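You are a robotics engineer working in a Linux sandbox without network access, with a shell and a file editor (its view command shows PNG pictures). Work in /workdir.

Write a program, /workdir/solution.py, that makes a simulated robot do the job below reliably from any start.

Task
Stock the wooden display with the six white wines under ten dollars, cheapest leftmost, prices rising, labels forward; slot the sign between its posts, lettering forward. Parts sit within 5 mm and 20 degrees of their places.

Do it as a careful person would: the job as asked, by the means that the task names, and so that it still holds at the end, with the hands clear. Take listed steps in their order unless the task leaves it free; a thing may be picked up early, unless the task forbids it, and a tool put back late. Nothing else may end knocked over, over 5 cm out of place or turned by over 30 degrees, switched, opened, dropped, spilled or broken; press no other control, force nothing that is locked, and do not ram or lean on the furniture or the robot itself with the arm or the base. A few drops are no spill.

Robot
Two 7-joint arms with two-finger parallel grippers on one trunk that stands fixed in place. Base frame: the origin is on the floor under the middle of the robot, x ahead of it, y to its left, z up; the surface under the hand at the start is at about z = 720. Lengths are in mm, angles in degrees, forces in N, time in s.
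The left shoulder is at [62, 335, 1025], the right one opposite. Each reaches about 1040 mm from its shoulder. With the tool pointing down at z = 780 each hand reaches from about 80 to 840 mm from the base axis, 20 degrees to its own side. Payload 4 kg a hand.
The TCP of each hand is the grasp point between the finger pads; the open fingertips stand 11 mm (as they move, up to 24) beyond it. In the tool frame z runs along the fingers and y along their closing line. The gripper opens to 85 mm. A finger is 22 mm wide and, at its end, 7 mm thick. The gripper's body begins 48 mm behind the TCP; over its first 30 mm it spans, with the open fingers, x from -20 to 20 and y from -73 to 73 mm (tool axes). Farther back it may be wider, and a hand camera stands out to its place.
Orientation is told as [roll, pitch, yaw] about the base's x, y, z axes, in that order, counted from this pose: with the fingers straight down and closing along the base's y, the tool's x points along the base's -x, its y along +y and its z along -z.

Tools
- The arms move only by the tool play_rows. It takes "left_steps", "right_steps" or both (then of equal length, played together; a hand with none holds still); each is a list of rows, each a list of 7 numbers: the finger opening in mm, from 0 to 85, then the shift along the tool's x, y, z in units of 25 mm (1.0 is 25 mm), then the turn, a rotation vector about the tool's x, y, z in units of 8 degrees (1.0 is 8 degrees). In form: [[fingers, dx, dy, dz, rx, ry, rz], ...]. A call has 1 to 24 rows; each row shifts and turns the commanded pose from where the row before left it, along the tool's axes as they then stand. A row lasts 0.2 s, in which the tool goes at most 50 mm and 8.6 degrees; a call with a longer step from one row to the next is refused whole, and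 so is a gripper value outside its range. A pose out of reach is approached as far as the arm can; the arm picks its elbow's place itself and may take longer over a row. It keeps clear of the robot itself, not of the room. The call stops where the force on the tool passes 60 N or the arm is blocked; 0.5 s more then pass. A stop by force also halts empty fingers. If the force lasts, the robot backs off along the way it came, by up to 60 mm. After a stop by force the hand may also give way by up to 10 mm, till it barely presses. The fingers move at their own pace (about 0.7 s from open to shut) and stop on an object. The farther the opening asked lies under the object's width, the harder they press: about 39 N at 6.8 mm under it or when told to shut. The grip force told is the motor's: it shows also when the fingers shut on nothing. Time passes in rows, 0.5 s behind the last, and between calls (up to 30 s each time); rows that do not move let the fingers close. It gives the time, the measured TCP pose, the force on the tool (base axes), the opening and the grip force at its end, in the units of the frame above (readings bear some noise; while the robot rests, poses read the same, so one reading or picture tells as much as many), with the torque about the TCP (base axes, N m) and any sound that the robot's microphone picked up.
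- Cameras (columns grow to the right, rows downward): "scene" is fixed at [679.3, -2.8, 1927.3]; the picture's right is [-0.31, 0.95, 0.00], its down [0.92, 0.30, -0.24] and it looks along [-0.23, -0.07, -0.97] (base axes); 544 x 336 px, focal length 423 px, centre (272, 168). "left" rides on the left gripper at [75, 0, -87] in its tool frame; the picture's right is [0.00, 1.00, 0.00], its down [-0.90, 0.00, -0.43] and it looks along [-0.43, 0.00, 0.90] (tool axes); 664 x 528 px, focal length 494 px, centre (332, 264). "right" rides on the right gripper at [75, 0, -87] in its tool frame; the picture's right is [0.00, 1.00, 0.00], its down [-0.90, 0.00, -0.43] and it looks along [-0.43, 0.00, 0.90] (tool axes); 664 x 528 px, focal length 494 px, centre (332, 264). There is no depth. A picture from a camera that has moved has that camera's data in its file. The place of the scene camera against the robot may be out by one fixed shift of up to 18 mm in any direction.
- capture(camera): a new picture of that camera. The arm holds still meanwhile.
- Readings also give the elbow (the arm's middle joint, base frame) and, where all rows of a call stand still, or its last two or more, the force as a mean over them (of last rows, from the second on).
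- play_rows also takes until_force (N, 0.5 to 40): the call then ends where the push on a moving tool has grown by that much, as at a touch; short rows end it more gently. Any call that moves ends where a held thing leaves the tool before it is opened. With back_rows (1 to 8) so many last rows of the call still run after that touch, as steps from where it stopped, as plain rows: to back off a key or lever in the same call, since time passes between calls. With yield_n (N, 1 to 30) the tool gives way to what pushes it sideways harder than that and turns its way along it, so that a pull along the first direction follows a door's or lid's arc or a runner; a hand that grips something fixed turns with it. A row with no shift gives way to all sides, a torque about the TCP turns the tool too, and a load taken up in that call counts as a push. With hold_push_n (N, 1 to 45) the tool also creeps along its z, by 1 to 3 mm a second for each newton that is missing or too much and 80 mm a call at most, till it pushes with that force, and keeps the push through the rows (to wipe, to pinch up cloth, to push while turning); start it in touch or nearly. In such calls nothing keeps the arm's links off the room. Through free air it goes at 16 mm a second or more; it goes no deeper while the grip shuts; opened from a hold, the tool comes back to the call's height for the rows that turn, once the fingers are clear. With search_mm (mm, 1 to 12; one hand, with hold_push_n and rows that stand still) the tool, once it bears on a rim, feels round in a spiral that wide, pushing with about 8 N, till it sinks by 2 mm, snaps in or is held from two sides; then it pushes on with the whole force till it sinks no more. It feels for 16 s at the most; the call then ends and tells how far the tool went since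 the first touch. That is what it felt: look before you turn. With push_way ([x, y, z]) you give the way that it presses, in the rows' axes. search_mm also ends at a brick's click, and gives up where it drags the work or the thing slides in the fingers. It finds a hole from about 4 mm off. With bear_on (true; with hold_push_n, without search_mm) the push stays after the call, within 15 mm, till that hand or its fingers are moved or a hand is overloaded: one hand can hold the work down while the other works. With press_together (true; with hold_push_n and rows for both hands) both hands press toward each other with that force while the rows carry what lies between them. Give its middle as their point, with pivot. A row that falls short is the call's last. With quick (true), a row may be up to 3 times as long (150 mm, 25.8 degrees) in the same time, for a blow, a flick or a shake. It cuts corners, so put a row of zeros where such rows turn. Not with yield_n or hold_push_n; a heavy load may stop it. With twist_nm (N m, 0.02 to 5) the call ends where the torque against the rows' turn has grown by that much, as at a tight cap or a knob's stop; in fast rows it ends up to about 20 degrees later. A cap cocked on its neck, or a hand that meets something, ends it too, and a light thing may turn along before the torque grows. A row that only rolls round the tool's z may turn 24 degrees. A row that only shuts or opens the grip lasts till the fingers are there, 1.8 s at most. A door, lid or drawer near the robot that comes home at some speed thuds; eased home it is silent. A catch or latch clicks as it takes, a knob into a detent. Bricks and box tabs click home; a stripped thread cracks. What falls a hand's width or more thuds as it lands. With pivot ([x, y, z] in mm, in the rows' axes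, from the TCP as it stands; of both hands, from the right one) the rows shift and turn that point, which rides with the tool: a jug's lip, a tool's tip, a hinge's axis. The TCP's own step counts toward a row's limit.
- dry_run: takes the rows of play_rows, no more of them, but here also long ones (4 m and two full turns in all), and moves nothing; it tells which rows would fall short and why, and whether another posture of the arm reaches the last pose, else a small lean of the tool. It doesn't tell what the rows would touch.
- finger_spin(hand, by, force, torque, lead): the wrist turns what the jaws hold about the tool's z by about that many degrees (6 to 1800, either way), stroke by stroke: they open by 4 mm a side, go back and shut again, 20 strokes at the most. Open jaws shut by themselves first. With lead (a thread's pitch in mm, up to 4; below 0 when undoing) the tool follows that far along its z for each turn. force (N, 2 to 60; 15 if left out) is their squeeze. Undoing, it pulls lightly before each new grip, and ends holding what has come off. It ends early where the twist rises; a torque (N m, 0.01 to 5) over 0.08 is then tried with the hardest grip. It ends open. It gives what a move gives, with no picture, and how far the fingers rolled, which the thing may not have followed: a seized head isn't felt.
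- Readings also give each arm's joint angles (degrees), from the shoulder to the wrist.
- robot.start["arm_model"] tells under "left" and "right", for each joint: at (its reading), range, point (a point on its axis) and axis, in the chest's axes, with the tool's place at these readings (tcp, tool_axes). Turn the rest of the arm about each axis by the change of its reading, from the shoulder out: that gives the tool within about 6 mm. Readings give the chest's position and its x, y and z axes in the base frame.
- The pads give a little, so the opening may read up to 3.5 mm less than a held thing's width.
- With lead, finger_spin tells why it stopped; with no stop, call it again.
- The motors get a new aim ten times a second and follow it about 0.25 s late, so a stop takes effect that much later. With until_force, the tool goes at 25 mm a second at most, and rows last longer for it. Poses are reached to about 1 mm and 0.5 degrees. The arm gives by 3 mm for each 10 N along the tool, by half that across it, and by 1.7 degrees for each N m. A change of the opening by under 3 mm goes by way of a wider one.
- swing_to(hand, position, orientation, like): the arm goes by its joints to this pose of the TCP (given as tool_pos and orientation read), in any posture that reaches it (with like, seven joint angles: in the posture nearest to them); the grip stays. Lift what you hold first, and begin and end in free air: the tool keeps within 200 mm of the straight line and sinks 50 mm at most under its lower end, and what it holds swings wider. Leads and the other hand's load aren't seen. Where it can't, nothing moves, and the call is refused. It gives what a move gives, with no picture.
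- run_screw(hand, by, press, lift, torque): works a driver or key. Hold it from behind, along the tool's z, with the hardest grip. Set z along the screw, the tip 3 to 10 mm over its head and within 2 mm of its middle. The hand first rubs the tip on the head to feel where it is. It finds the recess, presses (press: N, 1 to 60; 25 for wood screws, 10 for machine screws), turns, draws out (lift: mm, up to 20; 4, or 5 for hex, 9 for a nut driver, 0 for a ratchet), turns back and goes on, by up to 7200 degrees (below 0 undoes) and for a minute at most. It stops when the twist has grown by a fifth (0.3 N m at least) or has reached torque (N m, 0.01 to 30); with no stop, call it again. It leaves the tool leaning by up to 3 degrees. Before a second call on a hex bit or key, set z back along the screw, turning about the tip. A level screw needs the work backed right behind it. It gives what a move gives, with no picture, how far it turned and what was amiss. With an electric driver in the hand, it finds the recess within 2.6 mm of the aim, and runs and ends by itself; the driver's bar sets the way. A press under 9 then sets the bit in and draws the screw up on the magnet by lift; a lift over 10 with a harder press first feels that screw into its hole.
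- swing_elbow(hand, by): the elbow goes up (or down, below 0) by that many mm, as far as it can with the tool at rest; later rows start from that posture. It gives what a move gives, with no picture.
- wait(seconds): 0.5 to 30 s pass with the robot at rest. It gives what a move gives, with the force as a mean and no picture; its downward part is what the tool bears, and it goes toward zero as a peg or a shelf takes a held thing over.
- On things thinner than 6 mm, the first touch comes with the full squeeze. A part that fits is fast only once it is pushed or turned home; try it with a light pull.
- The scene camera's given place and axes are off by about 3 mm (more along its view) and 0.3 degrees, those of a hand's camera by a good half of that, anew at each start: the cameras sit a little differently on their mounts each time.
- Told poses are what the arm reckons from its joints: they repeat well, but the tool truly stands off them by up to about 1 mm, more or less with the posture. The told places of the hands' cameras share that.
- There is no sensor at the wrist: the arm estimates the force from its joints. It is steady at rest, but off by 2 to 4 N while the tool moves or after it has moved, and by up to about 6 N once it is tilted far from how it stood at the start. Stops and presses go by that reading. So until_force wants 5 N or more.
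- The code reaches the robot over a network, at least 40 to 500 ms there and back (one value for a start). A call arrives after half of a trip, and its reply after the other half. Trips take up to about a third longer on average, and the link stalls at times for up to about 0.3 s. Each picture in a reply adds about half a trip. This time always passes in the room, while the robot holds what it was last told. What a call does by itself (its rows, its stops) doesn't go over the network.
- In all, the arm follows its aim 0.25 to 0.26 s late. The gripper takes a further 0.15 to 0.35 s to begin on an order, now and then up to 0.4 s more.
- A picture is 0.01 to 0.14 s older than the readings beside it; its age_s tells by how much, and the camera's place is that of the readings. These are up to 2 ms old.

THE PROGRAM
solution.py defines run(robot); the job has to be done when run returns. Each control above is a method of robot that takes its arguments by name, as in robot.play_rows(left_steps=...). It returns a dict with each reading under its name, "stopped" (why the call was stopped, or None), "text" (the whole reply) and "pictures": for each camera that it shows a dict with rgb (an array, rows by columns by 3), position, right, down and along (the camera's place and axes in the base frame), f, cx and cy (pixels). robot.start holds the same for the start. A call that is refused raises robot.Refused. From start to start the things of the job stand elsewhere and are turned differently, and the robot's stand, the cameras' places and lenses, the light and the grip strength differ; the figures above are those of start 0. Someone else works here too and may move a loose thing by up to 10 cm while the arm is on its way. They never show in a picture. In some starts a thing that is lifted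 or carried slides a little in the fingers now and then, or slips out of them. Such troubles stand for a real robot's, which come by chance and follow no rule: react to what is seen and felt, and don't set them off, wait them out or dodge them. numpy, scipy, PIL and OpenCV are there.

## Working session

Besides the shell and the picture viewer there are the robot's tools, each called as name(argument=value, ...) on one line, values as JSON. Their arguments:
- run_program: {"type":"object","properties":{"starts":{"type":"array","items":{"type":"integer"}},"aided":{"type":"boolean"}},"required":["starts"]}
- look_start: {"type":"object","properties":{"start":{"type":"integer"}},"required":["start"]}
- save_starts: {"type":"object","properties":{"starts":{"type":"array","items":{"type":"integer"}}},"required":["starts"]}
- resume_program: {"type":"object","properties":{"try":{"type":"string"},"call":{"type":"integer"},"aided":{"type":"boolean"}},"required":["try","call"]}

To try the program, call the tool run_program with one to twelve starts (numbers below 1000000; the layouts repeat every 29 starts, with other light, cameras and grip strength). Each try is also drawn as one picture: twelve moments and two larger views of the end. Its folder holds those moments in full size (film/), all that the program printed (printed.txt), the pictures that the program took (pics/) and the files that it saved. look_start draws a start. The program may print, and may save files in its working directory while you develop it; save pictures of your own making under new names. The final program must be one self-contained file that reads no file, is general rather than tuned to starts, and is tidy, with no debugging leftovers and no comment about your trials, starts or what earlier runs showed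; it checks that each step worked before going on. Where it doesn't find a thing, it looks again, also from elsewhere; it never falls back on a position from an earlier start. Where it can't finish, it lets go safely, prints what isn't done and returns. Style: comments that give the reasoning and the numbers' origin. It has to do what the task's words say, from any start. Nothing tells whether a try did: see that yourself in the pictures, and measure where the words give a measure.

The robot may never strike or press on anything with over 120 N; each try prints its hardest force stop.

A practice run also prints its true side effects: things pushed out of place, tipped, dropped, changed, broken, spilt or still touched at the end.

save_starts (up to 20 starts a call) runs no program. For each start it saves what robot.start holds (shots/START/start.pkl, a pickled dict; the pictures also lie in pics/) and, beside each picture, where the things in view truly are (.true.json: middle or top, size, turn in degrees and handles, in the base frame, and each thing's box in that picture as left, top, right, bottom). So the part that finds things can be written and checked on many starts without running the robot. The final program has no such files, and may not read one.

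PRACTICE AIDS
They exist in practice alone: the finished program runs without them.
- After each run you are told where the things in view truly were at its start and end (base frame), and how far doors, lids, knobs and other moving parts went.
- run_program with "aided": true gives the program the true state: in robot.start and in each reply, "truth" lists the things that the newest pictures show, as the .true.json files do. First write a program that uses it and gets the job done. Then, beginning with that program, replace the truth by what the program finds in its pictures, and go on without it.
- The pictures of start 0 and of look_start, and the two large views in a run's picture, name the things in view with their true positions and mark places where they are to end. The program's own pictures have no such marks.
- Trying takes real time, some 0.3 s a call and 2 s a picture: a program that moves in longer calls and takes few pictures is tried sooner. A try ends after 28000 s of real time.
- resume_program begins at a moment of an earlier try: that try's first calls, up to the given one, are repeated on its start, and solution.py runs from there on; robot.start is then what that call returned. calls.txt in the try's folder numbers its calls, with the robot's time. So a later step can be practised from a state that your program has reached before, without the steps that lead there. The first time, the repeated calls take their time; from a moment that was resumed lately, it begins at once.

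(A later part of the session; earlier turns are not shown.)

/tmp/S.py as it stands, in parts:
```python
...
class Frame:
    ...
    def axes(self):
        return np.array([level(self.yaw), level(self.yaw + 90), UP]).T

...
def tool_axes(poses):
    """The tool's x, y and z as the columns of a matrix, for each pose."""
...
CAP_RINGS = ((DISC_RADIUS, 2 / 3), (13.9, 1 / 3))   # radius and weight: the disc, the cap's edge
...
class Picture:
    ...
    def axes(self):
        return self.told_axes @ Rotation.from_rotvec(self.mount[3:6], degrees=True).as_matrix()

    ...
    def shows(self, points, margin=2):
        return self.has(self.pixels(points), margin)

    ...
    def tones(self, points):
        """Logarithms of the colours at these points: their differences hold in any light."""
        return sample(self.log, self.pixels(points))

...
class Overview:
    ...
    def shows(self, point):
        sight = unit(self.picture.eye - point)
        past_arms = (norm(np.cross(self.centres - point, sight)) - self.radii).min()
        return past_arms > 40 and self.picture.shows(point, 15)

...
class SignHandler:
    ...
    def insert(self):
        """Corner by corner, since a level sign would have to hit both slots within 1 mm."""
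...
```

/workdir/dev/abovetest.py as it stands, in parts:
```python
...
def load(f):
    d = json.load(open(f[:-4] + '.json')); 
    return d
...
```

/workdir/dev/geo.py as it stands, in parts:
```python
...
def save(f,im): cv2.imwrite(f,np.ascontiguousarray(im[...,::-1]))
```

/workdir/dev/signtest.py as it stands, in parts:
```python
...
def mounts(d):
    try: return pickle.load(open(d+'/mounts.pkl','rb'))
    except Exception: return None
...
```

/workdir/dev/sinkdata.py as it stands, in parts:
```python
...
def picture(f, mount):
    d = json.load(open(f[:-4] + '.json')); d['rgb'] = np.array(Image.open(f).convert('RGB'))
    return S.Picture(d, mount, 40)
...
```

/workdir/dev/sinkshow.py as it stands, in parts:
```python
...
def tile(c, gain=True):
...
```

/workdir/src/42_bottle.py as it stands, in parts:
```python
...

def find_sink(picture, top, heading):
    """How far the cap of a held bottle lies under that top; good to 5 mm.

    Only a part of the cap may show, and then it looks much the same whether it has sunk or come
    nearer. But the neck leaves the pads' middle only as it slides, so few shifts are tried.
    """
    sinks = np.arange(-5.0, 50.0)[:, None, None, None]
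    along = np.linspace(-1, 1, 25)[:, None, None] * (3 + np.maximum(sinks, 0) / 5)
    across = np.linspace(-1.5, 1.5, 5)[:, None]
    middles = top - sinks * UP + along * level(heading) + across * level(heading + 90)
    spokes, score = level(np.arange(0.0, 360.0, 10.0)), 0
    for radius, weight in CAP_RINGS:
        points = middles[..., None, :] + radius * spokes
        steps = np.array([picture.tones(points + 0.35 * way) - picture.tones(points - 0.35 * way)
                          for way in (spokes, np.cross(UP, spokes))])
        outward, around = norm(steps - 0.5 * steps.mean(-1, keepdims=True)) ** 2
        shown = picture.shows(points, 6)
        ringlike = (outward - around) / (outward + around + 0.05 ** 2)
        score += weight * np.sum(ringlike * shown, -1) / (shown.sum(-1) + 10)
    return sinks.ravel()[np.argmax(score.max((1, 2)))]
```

View /workdir/tmp/above.png

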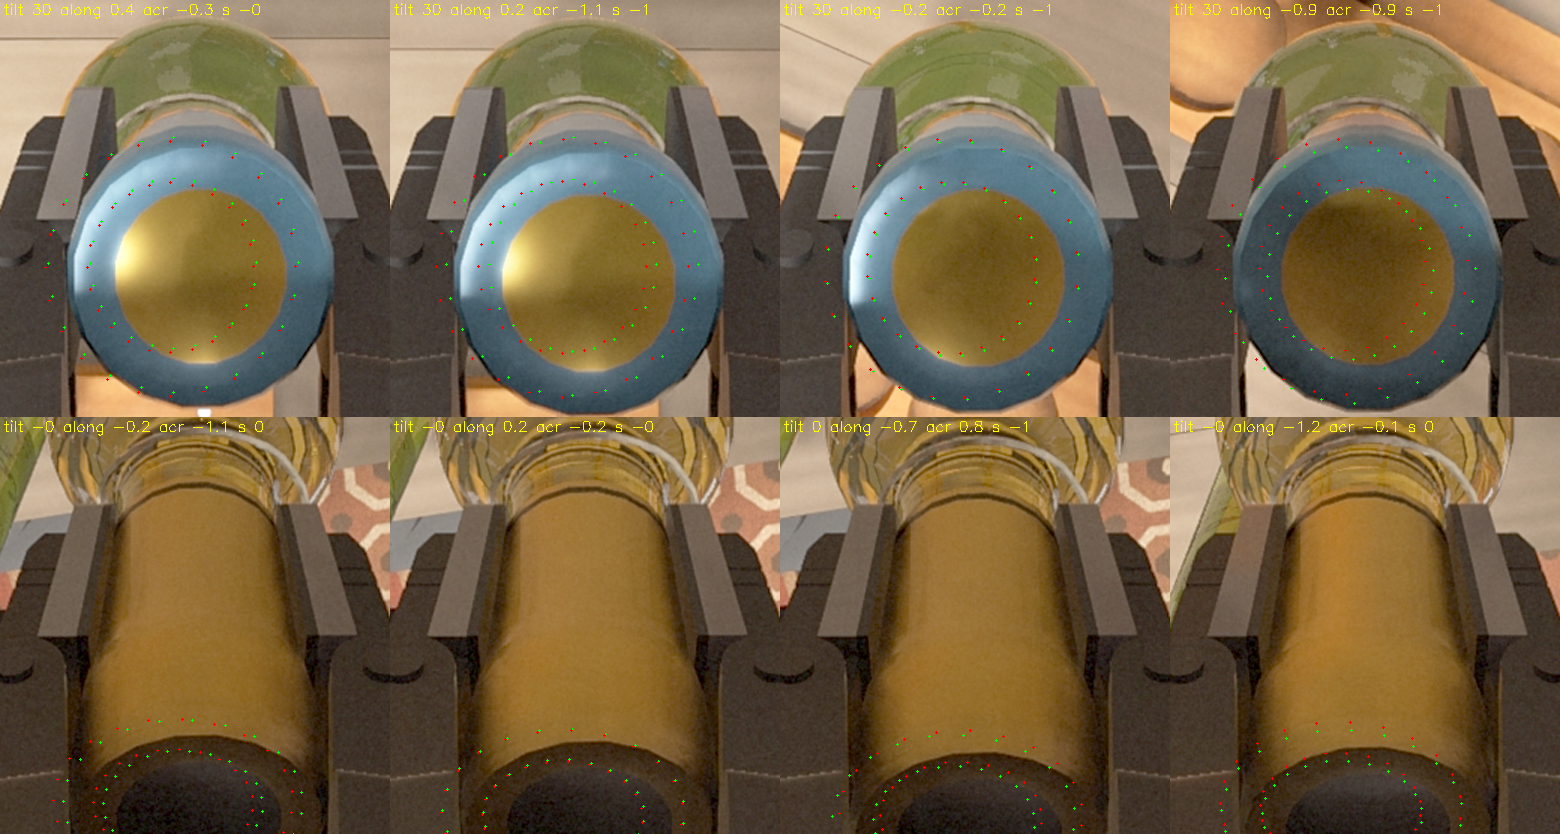

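```bash
cd /workdir && python - <<'EOF'
import pickle, glob, numpy as np
np.set_printoptions(suppress=True, precision=2)
for r in sorted(glob.glob('runs/046*')):
    m = pickle.load(open(r + '/mounts.pkl', 'rb')); print(r, m['left'], m['right'])
EOF
cat src/44_survey.py
```

```text
runs/046_start245656 [-0.57  0.92  0.61  0.09  0.17  0.11] [-0.86 -0.81  0.96  0.1   0.11  0.1 ]
runs/046_start30454 [-1.78  0.54 -5.37  0.04  0.08  0.05] [-2.77  0.42  2.43 -0.07  0.08  0.06]
runs/046_start343620 [ 0.23 -0.22  1.11 -0.33 -0.01  0.33] [ 1.21  1.39 -1.92  0.04 -0.1   0.27]
runs/046_start506586 [ 1.62  0.47 -2.22  0.02 -0.15 -0.12] [ 2.34  0.92  2.45  0.2  -0.05  0.04]
runs/046_start594844 [-3.29  1.56  1.72  0.18  0.19  0.27] [-2.95 -1.6  -2.56  0.04  0.05  0.07]
runs/046_start622512 [ 0.89 -0.85  2.43  0.12 -0.07  0.03] [-0.36 -0.01  0.03  0.06 -0.11 -0.02]
runs/046_start659018 [ 1.38 -0.03 -3.9  -0.12  0.02  0.02] [-1.28  1.09  0.1  -0.13  0.21 -0.05]
runs/046_start706000 [-1.67  0.31  0.19  0.11  0.08 -0.17] [-0.09  0.46 -3.81  0.02  0.12 -0.24]
runs/046_start707794 [ 0.1   0.8   2.46  0.04 -0.   -0.08] [ 0.33  0.99 -0.92  0.13  0.07 -0.17]
runs/046_start758545 [ 2.98 -0.61  1.02  0.04 -0.08  0.12] [ 2.32  0.41 -3.07  0.1   0.03  0.26]
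runs/046_start801449 [-0.04  1.3  -3.88  0.12 -0.25 -0.  ] [ 0.3   1.44 -3.34 -0.09  0.09 -0.04]
runs/046_start802569 [-0.07  0.42  1.01 -0.13 -0.14 -0.08] [-1.36  0.01 -2.68  0.14  0.2  -0.09]


# ---------------------------------------------------------------------------------------------
# Putting the table together from many pictures
# ---------------------------------------------------------------------------------------------

@dataclass(eq=False)
class Sight:
    """A circle's middle in one picture. Its place follows the camera's calibration."""
    picture: Picture
    pixel: np.ndarray
    height: float
    score: float
    clean: bool                         # most of its edge lies on a circle of the right size

    @property
    def place(self):
        return self.picture.on_level(self.pixel, self.height)

    @property
    def foot(self):
        return self.place - BOTTLE_HEIGHT * UP


def circle_sights(picture, height, rings):
    """True circles score over 0.5, but so do some in a carpet. A glint may spoil the fine fit."""
    sights, radius = [], rings[0][0]
    for rough, score in find_circles(picture, height, rings, 0.45):
        centre, found_radius, share = fit_circle(picture, rough, radius)
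        clean = share > 0.55 and abs(found_radius / radius - 1) < 0.13
        if picture.shows(rough):
            pixel = picture.pixels(centre if clean else rough)
            sights.append(Sight(picture, pixel, height, score, clean))
    return sights


def cap_sights(picture, world):
    """Of bottles on the table, and of those in pockets, which stand a little higher."""
    sights = circle_sights(picture, CAP_Z, CAP_RINGS)
    for sight in sights:
        if world.off_display(picture.on_level(sight.pixel, POCKET_FLOOR_Z + BOTTLE_HEIGHT)) == 0:
            sight.height = POCKET_FLOOR_Z + BOTTLE_HEIGHT
    return sights


def group_sights(sights):
    """Sights that fall on the same place, at most one of each picture in a group. Cameras that
    are not yet calibrated disagree by up to 8 mm."""
    sights = sorted(sights, key=lambda sight: -sight.score)
    places = np.reshape([sight.place for sight in sights], (-1, 3))
    groups, free = [], np.ones(len(sights), bool)
    while free.any():
        group = {}
        for k in np.flatnonzero(free & (norm(places - places[np.argmax(free)]) < 10)):
            group.setdefault(sights[k].picture, sights[k])
            free[k] = False
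        groups.append(list(group.values()))
    return groups


def middle_of(sights):
    return np.median([sight.place for sight in sights], axis=0)


def find_display(sights):
    """Its frame and the sights of each pocket, or None: both end pockets and three more in line.
    Three must show in two pictures, as a row of rings in the carpet may fit in any one."""
    best, places = None, np.reshape([sight.place for sight in sights], (-1, 3))
    for first, last in itertools.combinations(places, 2):
        if abs(norm(first - last) - 2 * pocket_left(0)) > 8:
            continue
        # The front is the long side that faces the robot.
        frame = Frame((first + last) / 2 * [1, 1, 0], bearing(first - last) % 180 - 90)
        pockets = frame.at(0, pocket_left(np.arange(POCKET_COUNT)), RIM_Z)
        near = norm(pockets[:, None] - places) < 9
        counts = np.sort(near.sum(1))
        if counts[1] >= 1 and counts[-3] >= 2 and (best is None or near.sum() > best[1].sum()):
            best = frame, near
    return best and (best[0], [list(itertools.compress(sights, row)) for row in best[1]])


def calibrate(mounts, display, pockets, caps):
    """Corrects the cameras' mounts and the display's place, so that all the sights agree.

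    A mount is off by about 1.5 mm (more along the view) and 0.15 degrees; a sight by 0.5 mm.
    """
    def misfits(values):
        for mount, corrected in zip(mounts, values[3:].reshape(-1, 6)):
            mount[:] = corrected
        display.origin[:2], display.yaw = values[:2], values[2]
        errors = [sight.place - display.at(0, pocket_left(index), RIM_Z)
                  for index, group in enumerate(pockets) for sight in group]
        for group in caps:
            places = np.array([sight.place for sight in group])
            errors += list(places - places.mean(0))
        usual = np.tile([1.5, 1.5, 2.5, 0.15, 0.15, 0.15], len(mounts))
        return np.r_[np.ravel(errors) / 0.5, values[3:] / usual]

    start = np.r_[display.origin[:2], display.yaw, np.ravel(mounts)]
    misfits(optimize.least_squares(misfits, start, loss="soft_l1", f_scale=2).x)


def find_caps(pictures, sights):
    """The sights of each bottle's cap: at least half of the pictures that show the place agree
    on it, and a tag's string lies under it."""
    caps = []
    for group in group_sights(sights):
        clearest = [sight for sight in group if sight.score > group[0].score - 0.2]
        top = middle_of(clearest)
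        if (len(group) >= sum(picture.shows(top, 12) for picture in pictures) / 2
                and all(norm((middle_of(cap) - top)[:2]) > 60 for cap in caps)
                and find_facing(clearest)[1] > 0.25):
            caps.append(clearest)
    return caps


def outline_contrast(picture, sign):
    """How much darker and bluer it is just inside the sign's outline than just outside, summed
    along it. Darkness alone would also follow the board's shadow on the brown wood."""
    corners = np.array(list(itertools.product((-0.5, 0.5), (-0.5, 0.5), (0, 1))))
    corners = sign.at(*(corners * [SIGN_THICKNESS, SIGN_LENGTH, SIGN_HEIGHT]).T)
    outline = cv2.convexHull(np.float32(picture.pixels(corners)))[:, 0]
    sides = np.roll(outline, -1, 0) - outline
    pixels = outline + np.linspace(0.05, 0.95, 25)[:, None, None] * sides
    outward = unit(sides[:, ::-1] * [1, -1]) * np.array([0.6, 1.8])[:, None, None, None]
    step = sample(picture.log, pixels + outward) - sample(picture.log, pixels - outward)
    weights = picture.has(pixels) * np.sqrt(norm(sides))
    return np.sum(np.clip(step.mean(0) @ [2, 1, -2], -0.2, 1.0) * weights)


def fit_sign(pictures, sign):
    """The frame near this one whose outline is the clearest. Whole grids of shifts and turns are
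    tried, each finer than the last: a plain climb would stick on the stand's edge or a shadow."""
    pictures = [picture for picture in pictures if picture.shows(sign.at(0, [-150, 0, 150])).any()]
    for scale in (1, 0.3, 0.1):
        steps = scale * np.linspace(-1, 1, 13)
        for backs, lefts, turns in ((12 * steps, [0], 3 * steps[::2]), ([0], 24 * steps, [0])):
            frames = [Frame(sign.at(back, left), sign.yaw + turn)
                      for back, left, turn in itertools.product(backs, lefts, turns)]
            sign = max(frames, key=lambda frame: sum(outline_contrast(p, frame) for p in pictures))
    return sign


def find_sign(pictures, display):
    """The sign upright in its stand, or None. All pictures are laid over each other at the height
    of its top edge, where it then makes a dark bar with the lighter table on both sides."""
    cell, half = 3.0, 60
    backs, lefts = np.arange(-450, 330, cell), np.arange(-WALL_SIDE, WALL_SIDE, cell)
    points = display.at(backs[:, None], lefts, SIGN_STAND_Z + SIGN_HEIGHT - 5)
    shown = np.array([picture.shows(points) for picture in pictures])
    light = np.array([picture.colours(points)[..., 1] / picture.brightness for picture in pictures])
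    light = np.float32((np.sum(np.minimum(light, 0.8) * shown, 0) + 0.08) / (shown.sum(0) + 0.1))
    # The robot's trunk, the wall's shadow and the table's far edge make dark bars too.
    on_table = (points[..., 0] > 240) & (abs(lefts) < 400) & (abs(backs + 70) < 300)[:, None]
    best = (0.0, None)
    for turn in np.arange(-90.0, 90.0, 2.0):
        kernel = np.zeros((2 * half + 1,) * 2, np.float32)
        ends = np.rint(half + np.outer([1, -1], level(turn + 90)[1::-1]) * SIGN_LENGTH / 2 / cell)
        cv2.line(kernel, *ends.astype(int).tolist(), 1)
        line = cv2.filter2D(light, -1, kernel / kernel.sum())
        aside = np.rint(level(turn)[:2] * 25 / cell).astype(int)
        beside = np.minimum(np.roll(line, aside, (0, 1)), np.roll(line, -aside, (0, 1)))
        score = (beside - line) * on_table
        if score.max() > best[0]:
            middle = points.reshape(-1, 3)[score.argmax()] - (SIGN_HEIGHT - 5) * UP
            best = (score.max(), Frame(middle, display.yaw + turn))
    return fit_sign(pictures, best[1]) if best[0] > 0.2 else None      # a sign scores over 0.3


def find_lettering(picture, sign):
    """The sign's origin and pitch, slid and turned in its own plane to where the picture shows the
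    thin white frame round its lettering (308.4 x 82.7 mm); or None if it shows no such frame."""
    cell = 0.5
    lefts, ups = np.arange(-200, 200, cell), np.arange(-120, 120, cell)
    points = sign.at(-SIGN_THICKNESS / 2, lefts, SIGN_HEIGHT / 2 + ups[:, None])
    lines = cv2.morphologyEx(picture.tones(points).mean(-1), cv2.MORPH_TOPHAT, np.ones((11, 11)))
    lines = np.float32(np.tanh(lines) * picture.shows(points))
    frame = np.array([-1 - 1j, 1 - 1j, 1 + 1j, -1 + 1j])
    frame = (154.2 * frame.real + 41.35j * frame.imag) / cell
    matches = []
    for pitch in np.arange(-12, 12.1, 0.25):
        corners = 16 * (frame * np.exp(1j * np.radians(pitch)) + 330 + 170j)    # in 1/16 of a cell
        pattern, outline = np.zeros((341, 661), np.uint8), np.int32([corners.real, corners.imag]).T
        cv2.polylines(pattern, [outline], True, 255, 2, cv2.LINE_AA, 4)
        match = cv2.matchTemplate(lines, np.float32(pattern / pattern.sum()), cv2.TM_CCORR)
        _, score, _, (column, row) = cv2.minMaxLoc(match)
        matches.append((score, sign.at(0, lefts[column + 330], ups[row + 170]), pitch))
    score, origin, pitch = max(matches, key=lambda found: found[0])
    return (origin, pitch) if score > 0.25 else None    # the frame scores 0.6, all else under 0.15
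```

```bash
cd /workdir && head -22 runs/046_start758545/log.txt | cut -c1-150; sed -n 1,30p src/35_views.py; for r in runs/046*; do echo $r $(grep SURVEY $r/log.txt | head -1 | cut -c1-90) $(grep -c "stood" $r/log.txt); grep stood $r/log.txt | sed 's/.*stood//' | tr '\n' ' '; echo; done
```

```text
[48 69]    find_sign Frame(origin=array([364.7, -85.7, 726. ]), yaw=np.float64(-0.18002384488661416))
[48 69] SURVEY display [574.7 -85.4] -0.08 sign [364.7 -85.7] -0.18 10
[48 69]      the bottle at (796, -328) facing 154 True riesl err [-0.3 -1.2  0. ] f0 tilt 0
[48 69]      the bottle at (344, -337) facing 154 True musca err [-0.3 -1.4  0. ] f-2 tilt 0
[48 69]      the bottle at (395, -452) facing -180 True viogn err [-0.3 -2.3  0. ] f-1 tilt 0
[48 69]      the bottle at (734, 292) facing -36 True sauvi err [ 0.8 -0.5  0. ] f0 tilt 0
[48 69]      the bottle at (536, 405) facing -150 True semil? err [ 0.8 -0.   0. ] f0 tilt 0
[48 69]      the bottle at (603, -510) facing -132 True cheni err [ 0.2 -1.4  0. ] f0 tilt 0
[48 69]      the bottle at (476, 264) facing -136 True chard err [ 1.  -0.6  0. ] f-1 tilt 0
[48 69]      the bottle at (345, 295) facing -166 False merlo? err [0.6 1.  0. ] f0 tilt 0
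[48 69]      the bottle at (363, 422) facing 26 True pinot err [0.4 0.6 0. ] f-1 tilt 0
[48 69]      the bottle at (344, -597) facing 140 False gamay err [-0.9 -2.2  0. ] f0 tilt 0
[53 89] TAG the bottle for $12.49 at (536, 405) 1.50 semil
[60 98] TAG the bottle for $10.99 at (344, -337) 1.69 musca
[67 109] TAG the bottle for $8.49 at (476, 264) 1.90 chard
[72 113] TAG the bottle for $5.99 at (363, 422) 1.51 pinot
[81 124] TAG the bottle for $6.99 at (796, -328) 1.85 riesl
[93 142] TAG the bottle for $9.79 at (395, -452) 1.67 viogn
[105 162] TAG the bottle for $7.49 at (603, -510) 1.92 cheni
[116 181] TAG the bottle for $8.99 at (734, 292) 1.49 sauvi
[116 181] MOVE the bottle for $6.99 at (796, -328) right [ 796. -328.  983.    0.   30.    0.] -> [ 575.   50. 1041.   26.   30.    0.] cost 1052 40
[123 193]    close [1.2 0. ] riesl err [-0.5 -1.8  0. ] f0 tilt 0


# ---------------------------------------------------------------------------------------------
# Where to look from
# ---------------------------------------------------------------------------------------------

# Views of the whole table for either arm: the camera's x, its distance outward from the display's
# middle, its height, its heading (outward) and its slant. They overlap widely, and the headings
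# differ, so that the cameras' mounting errors can be told from the things' places.
SURVEY = [(470, 130, 1390, -20, 5), (320, 60, 1490, -45, 10), (520, 150, 1370, -75, 8),
          (590, 240, 1490, 5, 20), (570, 360, 1490, 10, 10), (370, 450, 1490, 15, 10),
          (380, 430, 1410, -15, 0), (380, 270, 1480, 0, 5)]
TAG_MIDDLE = (43.5, 158.0)              # the price: out from the bottle's axis, and over its foot
TAG_LEAN = 8.5                          # degrees that a tag leans back against the shoulder
FOCAL = 490.0                           # pixels, about, for either hand's camera


def tag_frame(foot, facing):
    """Middle of the price on a tag, with the tag's right, its up and its normal."""
    lean = np.radians(TAG_LEAN)
    out, right = level(facing), level(facing + 90)
    normal = out * np.cos(lean) + UP * np.sin(lean)
    return foot + TAG_MIDDLE[0] * out + TAG_MIDDLE[1] * UP, right, np.cross(normal, right), normal


def in_sight(obstacles, eyes, points):
    """Whether nothing stands between each eye and its point."""
    eyes, points = np.broadcast_arrays(eyes, points)
    steps = np.arange(8.0, 330.0, 12.0)[:, None]
    steps = np.minimum(steps, norm(eyes - points)[..., None, None])
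runs/046_start245656 [47 75] SURVEY display [575.2 15.8] 0.04 sign [365.8 14.8] 0.04 10 6
 [-0.6 -0.  -3.1]  [ 1.  -0.1 -3.2]  [-0.5  0.1 -2.1]  [-0.7  1.3 -0.1]  [ 1.6 -0.4 -0.7]  [1.2 0.1 0.5] 
runs/046_start30454 [48 72] SURVEY display [575.3 -35.7] 0.00 sign [365.7 -35.5] 0.20 10 9
 [-0.7 -0.4 -1.8]  [ 0.4  0.6 -0.4]  [ 0.6  0.7 -0.8]  [-0.5  0.3 -2.9]  [0.3 1.  0.2]  [0.2 1.7 0.4]  [ 0.2  0.8 -1.7]  [ 1.  -0.3 -1. ]  [ 0.4 -0.4 -1.7] 
runs/046_start343620 [47 69] SURVEY display [574.5 13. ] -0.05 sign [364.7 13.2] -0.05 10 7
 [0.1 0.1 0.4]  [-0.1  0.7  1. ]  [ 0.4 -0.9 -2.9]  [ 0.8  0.4 -5.9]  [0.5 1.  0.1]  [-0.1 -0.8 -0.6]  [ 0.3 -0.3 -0.2] 
runs/046_start506586 [43 70] SURVEY display [524.8 162.8] -0.08 sign [315. 163.3] 0.02 10 7
 [ 0.6 -0.1  0.3]  [-0.2  1.9 -0.5]  [ 0.7  1.1 -3.6]  [-1.  -0.1  0.3]  [ 1.  -0.9 -0.8]  [-0.8 -0.6 -2.2]  [ 0.7 -0.3  0.6] 
runs/046_start594844 [43 72] SURVEY display [525.5 166.4] 0.04 sign [315.7 166.3] 0.04 10 6
 [-0.2 -0.2  0.1]  [-0.8  1.3  0.4]  [0.4 0.3 0.3]  [ 0.3  0.2 -0.5]  [-0.3 -0.6 -2. ]  [ 0.8 -0.8 11.3] 
runs/046_start622512 [46 74] SURVEY display [524.5 -35.2] -0.04 sign [314.5 -35.1] -0.04 10 7
 [-0.1  0.2 -1.5]  [ 1.1  0.3 -0.8]  [-0.5 -0.7 -0.8]  [-1.1  1.9  0.3]  [-0.6  1.1 -0.2]  [0.6 0.3 0.3]  [ 0.1  1.6 -0.7] 
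runs/046_start659018 [45 82] SURVEY display [525. -34.5] -0.02 sign [315.2 -34. ] -0.02 10 7
 [-0.1 -0.7  0.3]  [ 0.5  0.8 -2.9]  [-0.4  0.9  0.1]  [ 0.9  1.1 -0.5]  [-1.  -0.1 -1.9]  [-0.1  0.6  0. ]  [-0.3  0.1  0.2] 
runs/046_start706000 [48 67] SURVEY display [575.3 -85.8] 0.01 sign [365.7 -85.8] -0.09 10 7
 [-0.4 -2.6  0.1]  [ 0.  -1.1 -1.7]  [ 0.2  2.  -1.8]  [ 1.   1.4 -0.5]  [ 1.4 -1.  -0.3]  [0.6 0.3 1.4]  [0.3 0.5 0.2] 
runs/046_start707794 [48 80] SURVEY display [574.6 -86.9] -0.04 sign [364.8 -86.9] -0.14 10 7
 [ 0.1  0.1 -0.1]  [-0.5  0.2 -0.6]  [-0.5 -0.1 -1.9]  [-0.4 -0.   0.2]  [0.9 0.4 0.5]  [0.2 1.1 0.7]  [ 0.7 -0.3 -0.6] 
runs/046_start758545 [48 69] SURVEY display [574.7 -85.4] -0.08 sign [364.7 -85.7] -0.18 10 2
 [ 2.  -0.3 -4.7]  [  0.8   0.8 -17.3] 
runs/046_start801449 [50 77] SURVEY display [624.1 -85.2] 0.02 sign [414.5 -85.3] 0.02 10 7
 [0.4 0.1 0.2]  [ 1.7 -1.2 -1.8]  [0.9 0.1 0.2]  [-0.1 -0.2  0.2]  [0.6 1.  0.3]  [0.8 0.5 0.2]  [-0.5  0.   0.1] 
runs/046_start802569 [45 67] SURVEY display [574.5 64.3] -0.08 sign [364.7 64.4] 0.02 10 7
 [ 0.9  0.4 -0.1]  [2.1 0.9 0.3]  [ 0.6 -0.8 -0.8]  [ 1.1  0.3 -1.3]  [0.8 0.  0.4]  [-0.2  1.7 -0.1]  [-1.   1.5  0.2] 
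```

```bash
cd /workdir && cat > dev/sink2.py <<'EOF'
import sys, pickle, collections
sys.path.insert(0, '/workdir/dev')
from sinkdata import *
from multiprocessing import Pool
import cv2
cv2.setNumThreads(1)
norm, UP, level = S.norm, S.UP, S.level
def volume(picture, top, heading, sinks, leeway, grow=4, faint=0.05):
    sinks = np.reshape(sinks, (-1, 1, 1, 1))
    along = np.linspace(-1, 1, 25)[:, None, None] * (leeway + np.maximum(sinks, 0) / grow)
    across = np.arange(-leeway, leeway + 0.1, 0.5)[:, None]
    middles = top - sinks * UP + along * level(heading) + across * level(heading + 90)
    spokes, score = level(np.arange(0.0, 360.0, 10.0)), 0
    for radius, weight in S.CAP_RINGS:
        points = middles[..., None, :] + radius * spokes
        steps = np.array([picture.tones(points + 0.35 * way) - picture.tones(points - 0.35 * way)
                          for way in (spokes, np.cross(UP, spokes))])
        outward, around = norm(steps - 0.5 * steps.mean(-1, keepdims=True)) ** 2
        shown = picture.shows(points, 6)
        ringlike = (outward - around) / (outward + around + faint ** 2)
        score += weight * np.sum(ringlike * shown, -1) / (shown.sum(-1) + 10)
    return middles, score
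def grips(C):
    G = []
    for c in C:
        key = (c[0].split('/')[3], c[1], c[6]['name'], round(c[3][4] / 15))
        n = int(os.path.basename(c[0]).split('_')[0])
        if G and G[-1][0] == key and n - G[-1][2] <= 1: G[-1][1].append(c); G[-1][2] = n
        else: G.append([key, [c], n])
    return G
def work(job):
    ref, cs = job
    m, s = volume(picture(ref[0], ref[2]), ref[4] - ref[5] * UP * (ref[5] > 3), ref[3][3], [0], 6)
    off = m.reshape(-1, 3)[s.argmax()] - ref[4]
    off = np.array([off @ level(ref[3][3]), off @ level(ref[3][3] + 90)])
    out = []
    for c in cs:
        top = c[4] + off[0] * level(c[3][3]) + off[1] * level(c[3][3] + 90)
        sinks = np.arange(-5., 46.)
        m2, s2 = volume(picture(c[0], c[2]), top, c[3][3], sinks, 1.5)
        out.append(dict(f=c[0], tilt=c[3][4], true=c[5], off=off, ref=s.max(), curve=s2.max((1, 2)), clear=c[3][2] - 263 - 720, same=c is ref))
    return out
if __name__ == '__main__':
    C = pickle.load(open('/tmp/sinkcases.pkl', 'rb'))
    G = grips(C); jobs = []
    for key, cs, _ in G:
        refs = [c for c in cs[:1] if c[5] < 3] or [c for k2, cs2, _ in G if k2[:2] == key[:2] for c in cs2[:1] if c[5] < 3][:1]
        if refs: jobs.append((refs[0], [c for k, c in enumerate(cs) if c[5] > 4 or '758545' in c[0] or k == len(cs) - 1 or k == 1]))
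    print(len(G), len(jobs), sum(len(j[1]) for j in jobs))
    with Pool(2) as p: R = sum(p.map(work, jobs, 4), [])
    pickle.dump(R, open('/tmp/sinkres.pkl', 'wb'))
EOF
export OMP_NUM_THREADS=1 OPENBLAS_NUM_THREADS=1; time python dev/sink2.py
cat > dev/sink2e.py <<'EOF'
import pickle, numpy as np
np.set_printoptions(suppress=True, precision=2, linewidth=200)
R = pickle.load(open('/tmp/sinkres.pkl', 'rb')); sinks = np.arange(-5., 46.)
T = np.array([r['true'] for r in R]); E = np.array([sinks[r['curve'].argmax()] for r in R]); d = E - T
print('ref', np.percentile([r['ref'] for r in R], [0, 5, 50, 100]), 'off', np.percentile([r['off'] for r in R], [0, 5, 50, 95, 100], axis=0).T)
for lo, hi in ((-9, 5), (5, 20), (20, 50)):
    m = (T >= lo) & (T < hi); print(lo, hi, m.sum(), np.percentile(d[m], [0, 5, 50, 95, 100]).round(1))
for r, e in zip(R, E):
    if abs(e - r['true']) > 4.5: print(r['f'][14:], 'tilt %.0f true %.0f est %.0f off %s ref %.2f best %.2f at true %.2f' % (r['tilt'], r['true'], e, r['off'], r['ref'], r['curve'].max(), r['curve'][abs(sinks - r['true']) < 3].max()))
EOF
python dev/sink2e.py | head -50
```

```text
1430 1430 1431
ref [0.29 0.38 0.51 0.75] off [[-4.  -2.  -0.5  1.   5. ]
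 [-3.5 -1.5  0.   1.5  4. ]]
-9 5 1289 [-4.2 -2.2 -0.2  1.7  3.2]
5 20 19 [-3.3 -2.9 -1.   1.1  1.9]
20 50 123 [-3.  -2.  -0.4  3.4  4.6]
023_start4/pics/662_left.png tilt 30 true 29 est 34 off [-0.5 -0. ] ref 0.44 best 0.73 at true 0.69
real	3m41.244s
user	6m4.182s
sys	0m53.729s
```

```bash
cd /workdir && python - <<'EOF'
import re
s = open('dev/sink2.py').read()
s = s.replace("n - G[-1][2] <= 1", "n - G[-1][2] <= 12")
s = s.replace("if c[5] > 4 or '758545' in c[0] or k == len(cs) - 1 or k == 1", "if c[5] > 4 or k > 0")
open('dev/sink2.py', 'w').write(s)
EOF
export OMP_NUM_THREADS=1 OPENBLAS_NUM_THREADS=1; time python dev/sink2.py; python dev/sink2e.py | head -50
```

```text
296 296 1142
ref [0.29 0.39 0.52 0.73] off [[-3.5 -2.  -0.5  1.   5. ]
 [-3.5 -1.5  0.   1.5  3. ]]
-9 5 1000 [-4.4 -2.2 -0.2  1.8 15.4]
5 20 19 [-3.3 -2.3 -1.   1.1  1.9]
20 50 123 [-3.  -2.  -0.4  3.4  4.6]
023_start4/pics/662_left.png tilt 30 true 29 est 34 off [-0.5 -0. ] ref 0.44 best 0.73 at true 0.69
046_start594844/pics/173_right.png tilt 45 true -0 est 15 off [ 1. -1.] ref 0.61 best 0.38 at true 0.31
real	2m45.942s
user	4m21.343s
sys	0m46.647s
```

```bash
cd /workdir && cat > /tmp/show1.py <<'EOF'
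import sys; sys.path.insert(0, '/workdir/dev')
from sinkshow import *
D = [c for c in C if '594844' in c[0] and round(c[3][4]/15) == 3]
print([(os.path.basename(c[0]), round(c[5])) for c in D])
T = [tile(c) for c in D][-8:]
T += [T[-1] * 0] * (8 - len(T))
Image.fromarray(np.vstack([np.hstack(T[:4]), np.hstack(T[4:])])).save('/workdir/tmp/above.png')
EOF
python /tmp/show1.py; grep -n "sink\|MOVE\|took\|raised\|stood" runs/046_start594844/log.txt | cut -c1-170 | tail -32
```

```text
[('157_right.png', 0), ('163_right.png', 0), ('165_right.png', -1), ('171_right.png', 1), ('173_right.png', 0)]
43:[168 314]    sink 1.0 at 10 [ 420. -207.  752.] 29.3 [  0.5  -0.4 -12.5] viogn err [-0.2  0.7 -0.5] f-1 tilt 0
44:[170 319]    sink 2.0 at 20 [ 420. -113.  777.] 29.3 [  0.6   0.4 -11.3] viogn err [ 0.3  0.6 -2. ] f-2 tilt 0
45:[172 326]    sink 4.0 at 30 [508. -57. 777.] 29.3 [ -0.1   1.3 -12.1] viogn err [ 0.7  0.  -4.3] f-16 tilt 0
46:[174 328]    sink 0 at 31 [525. -57. 782.] 29.3 [  1.4   1.2 -14.3] viogn err [-0.3  1.2  0.7] f-21 tilt 0
47:[176 332]    stood [0.4 0.3 0.3]
49:[179 336] MOVE the bottle for $5.99 at (299, 679) left [299. 679. 983.  20.   0.   0.] -> [ 525.  391. 1041.   12.    0.    0.] cost 784 30
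51:[187 350]    took 29.3 [ 0.  -2.3  1.6]
52:[189 351]    sink 6.0 at 0 [298. 677. 738.] 29.3 [  1.    1.4 -14.6] pinot err [-0.6 -0.6 -6.2] f1 tilt 0
53:[192 360]    sink 1.0 at 10 [406. 557. 750.] 29.3 [ -1.9   3.6 -15. ] pinot err [ 1.   0.5 -0.3] f40 tilt 1
54:[194 365]    sink 0.0 at 20 [414. 460. 779.] 29.3 [ -0.1   4.1 -13.7] pinot err [0.2 0.3 0.8] f40 tilt 0
55:[196 372]    sink 1.0 at 29 [527. 393. 776.] 29.3 [ -1.5   2.5 -15.4] pinot err [ 0.6  0.6 -0.5] f9 tilt 0
56:[198 376]    stood [ 0.3  0.2 -0.5]
58:[201 380] MOVE the bottle for $8.99 at (539, 523) left [539. 523. 983.  35.   0.   0.] -> [ 526.   31. 1041.  111.    0.    0.] cost 1352 56
60:[207 389]    took 29.7 [ 1.6 -1.4  1. ]
61:[209 391]    sink 1.0 at 0 [538. 524. 776.] 29.7 [ -2.2   1.3 -12.6] sauvi err [-0.3  0.8 -1.1] f-5 tilt 0
62:[211 396]    sink 42.0 at 10 [448. 495. 736.] 29.7 [  1.    2.4 -14.3] sauvi err [  0.2  -0.9 -41.7] f-5 tilt 0
63:[214 403]    sink 1.0 at 20 [392. 419. 818.] 29.7 [ -2.3   1.4 -13.6] sauvi err [ 0.5  0.4 -1.2] f-5 tilt 0
64:[216 409]    sink 2.0 at 30 [403. 322. 777.] 29.7 [ -1.8   0.1 -12.7] sauvi err [-0.3 -0.6 -2. ] f-5 tilt 0
65:[218 415]    sink 1.0 at 40 [397. 217. 778.] 29.7 [ -0.5  -0.2 -12.5] sauvi err [-0.1  0.7 -0.7] f-11 tilt 0
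66:[220 424]    sink 1.0 at 50 [441.  35. 777.] 29.7 [ -2.1  -0.4 -12.4] sauvi err [ 2.1 -2.8 -1.3] f-61 tilt 0
67:[222 429]    sink 2.0 at 55 [525.  32. 777.] 29.7 [ -1.4   0.  -12.5] sauvi err [ 0.1  0.  -1.6] f-81 tilt 1
68:[224 433]    stood [-0.3 -0.6 -2. ]
70:[227 438] MOVE the bottle for $6.99 at (562, -156) left [ 562. -156.  983.  -25.   30.    0.] -> [ 525.  301. 1041.   51.   30.    0.] cost 1869 53
72:[240 461]    took 29.3 [-0.8 -2.2  2.2]
73:[242 463]    sink 0 at 0 [ 560. -155.  777.] 29.3 [ -1.2   0.5 -13.9] riesl err [-1.4  0.5 -0.2] f1 tilt 0
74:[246 471]    sink 0.0 at 10 [ 528. -171.  779.] 29.3 [  0.8   3.2 -14.7] riesl err [ 1.4  2.6 -0.4] f61 tilt 0
76:[249 480]    sink 7.0 at 20 [ 423. -133.  771.] 29.3 [  0.9  -0.1 -13.5] riesl err [-0.7 -0.1  1.5] f49 tilt 1
77:[252 488]    sink 6.0 at 30 [398.   9. 778.] 29.3 [ -0.3   0.3 -12.7] riesl err [-0.3  0.4  2. ] f20 tilt 1
78:[254 497]    sink 0 at 40 [396. 203. 783.] 29.3 [ -0.5  -0.1 -13.7] riesl err [-0.4 -1.6 11.6] f-30 tilt 1
79:[256 505]    sink 10.0 at 50 [482. 300. 767.] 29.3 [ -1.8   1.  -14.1] riesl err [-0.4 -1.1  1.8] f-61 tilt 1
80:[259 509]    sink 0 at 52 [524. 299. 787.] 29.3 [ -0.6   0.  -14.9] riesl err [ 0.9 -1.2 11.9] f-71 tilt 0
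81:[261 513]    stood [ 0.8 -0.8 11.3]
```

View /workdir/tmp/above.png

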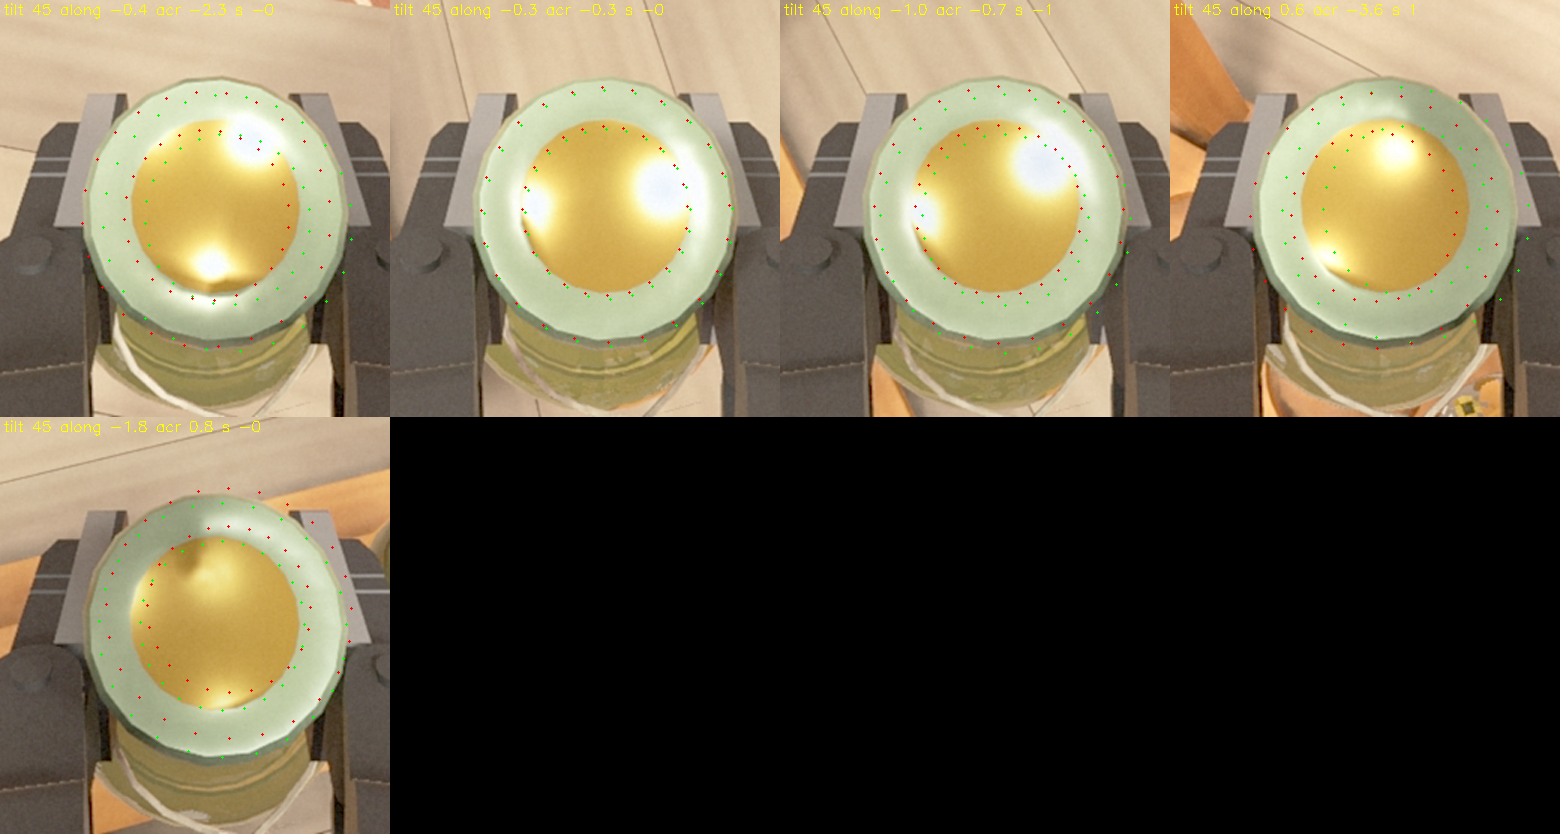

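```bash
cd /workdir && python - <<'EOF'
s = open('src/42_bottle.py').read()
i = s.index('def find_sink')
s = s[:i] + '''def find_held_cap(picture, top, sinks, leeway):
    """The middle of a held bottle's cap: one of these sinks under that top, and little beside it.

    Only a part of the cap may show, and then it looks much the same whether it has sunk or come
    nearer. But the neck leaves its place between the pads only as it slides, and only along them.
    """
    sinks, closing = np.reshape(sinks, (-1, 1, 1, 1)), picture.axes[:, 0]
    along = np.linspace(-1, 1, 25)[:, None, None] * (leeway + np.maximum(sinks, 0) / 4)
    across = np.arange(-leeway, leeway + 0.1, 0.5)[:, None]
    middles = top - sinks * UP + along * np.cross(UP, closing) + across * closing
    spokes, score = level(np.arange(0.0, 360.0, 10.0)), 0
    for radius, weight in CAP_RINGS:
        points = middles[..., None, :] + radius * spokes
        steps = np.array([picture.tones(points + 0.35 * way) - picture.tones(points - 0.35 * way)
                          for way in (spokes, np.cross(UP, spokes))])
        outward, around = norm(steps - 0.5 * steps.mean(-1, keepdims=True)) ** 2
        shown = picture.shows(points, 6)
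        ringlike = (outward - around) / (outward + around + 0.05 ** 2)
        score += weight * np.sum(ringlike * shown, -1) / (shown.sum(-1) + 10)
    return middles.reshape(-1, 3)[np.argmax(score)]
'''
open('src/42_bottle.py', 'w').write(s)
EOF
cat > dev/sink3.py <<'EOF'
import sys, pickle
sys.path.insert(0, '/workdir/dev')
from sink2 import *
def work3(job):
    ref, cs = job
    p = picture(ref[0], ref[2])
    d = json.load(open(ref[0][:-4] + '.json'))
    # the pose that belongs to this picture
    tcp = p.told_eye - S.tool_axes(ref[3]) @ S.CAMERA_IN_TOOL
    cap = S.find_held_cap(p, ref[4], [0], 6)
    in_camera = (cap - p.eye) @ p.axes
    out = []
    for c in cs:
        p = picture(c[0], c[2]); top = p.eye + p.axes @ in_camera
        est = (top - S.find_held_cap(p, top, np.arange(-5., 46.), 1.5))[2]
        out.append(dict(f=c[0], tilt=c[3][4], true=c[5], est=est))
    return out
if __name__ == '__main__':
    C = pickle.load(open('/tmp/sinkcases.pkl', 'rb'))
    G = grips(C); jobs = []
    for key, cs, _ in G:
        refs = [c for c in cs[:1] if c[5] < 3] or [c for k2, cs2, _ in G if k2[:2] == key[:2] and k2[3] == key[3] for c in cs2[:1] if c[5] < 3][:1]
        if refs: jobs.append((refs[0], [c for k, c in enumerate(cs) if c[5] > 4 or k > 0]))
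    with Pool(2) as p: R = sum(p.map(work3, jobs, 4), [])
    T = np.array([r['true'] for r in R]); E = np.array([r['est'] for r in R]); d = E - T
    for lo, hi in ((-9, 5), (5, 20), (20, 50)):
        m = (T >= lo) & (T < hi); print(lo, hi, m.sum(), np.percentile(d[m], [0, 1, 5, 50, 95, 99, 100]).round(1))
    for r in R:
        if abs(r['est'] - r['true']) > 4.5: print(r['f'][14:], 'tilt %.0f true %.0f est %.0f' % (r['tilt'], r['true'], r['est']))
EOF
export OMP_NUM_THREADS=1 OPENBLAS_NUM_THREADS=1; time python dev/sink3.py | head -40
```

```text
-9 5 997 [-5.2 -3.8 -2.4 -0.2  1.8  2.4  3.8]
5 20 19 [-4.3 -4.1 -3.5 -1.   0.3  0.8  0.9]
20 50 17 [-5.  -4.9 -4.4 -1.4  0.3  0.6  0.7]
023_start4/pics/870_right.png tilt 45 true 0 est -5
041_start33/pics/251_right.png tilt 45 true 1 est -4
044_start26/pics/381_right.png tilt 30 true 29 est 24
046_start659018/pics/285_left.png tilt 30 true -0 est -5
046_start659018/pics/290_left.png tilt 30 true 0 est -5
real	2m27.806s
user	4m0.305s
sys	0m43.587s
```

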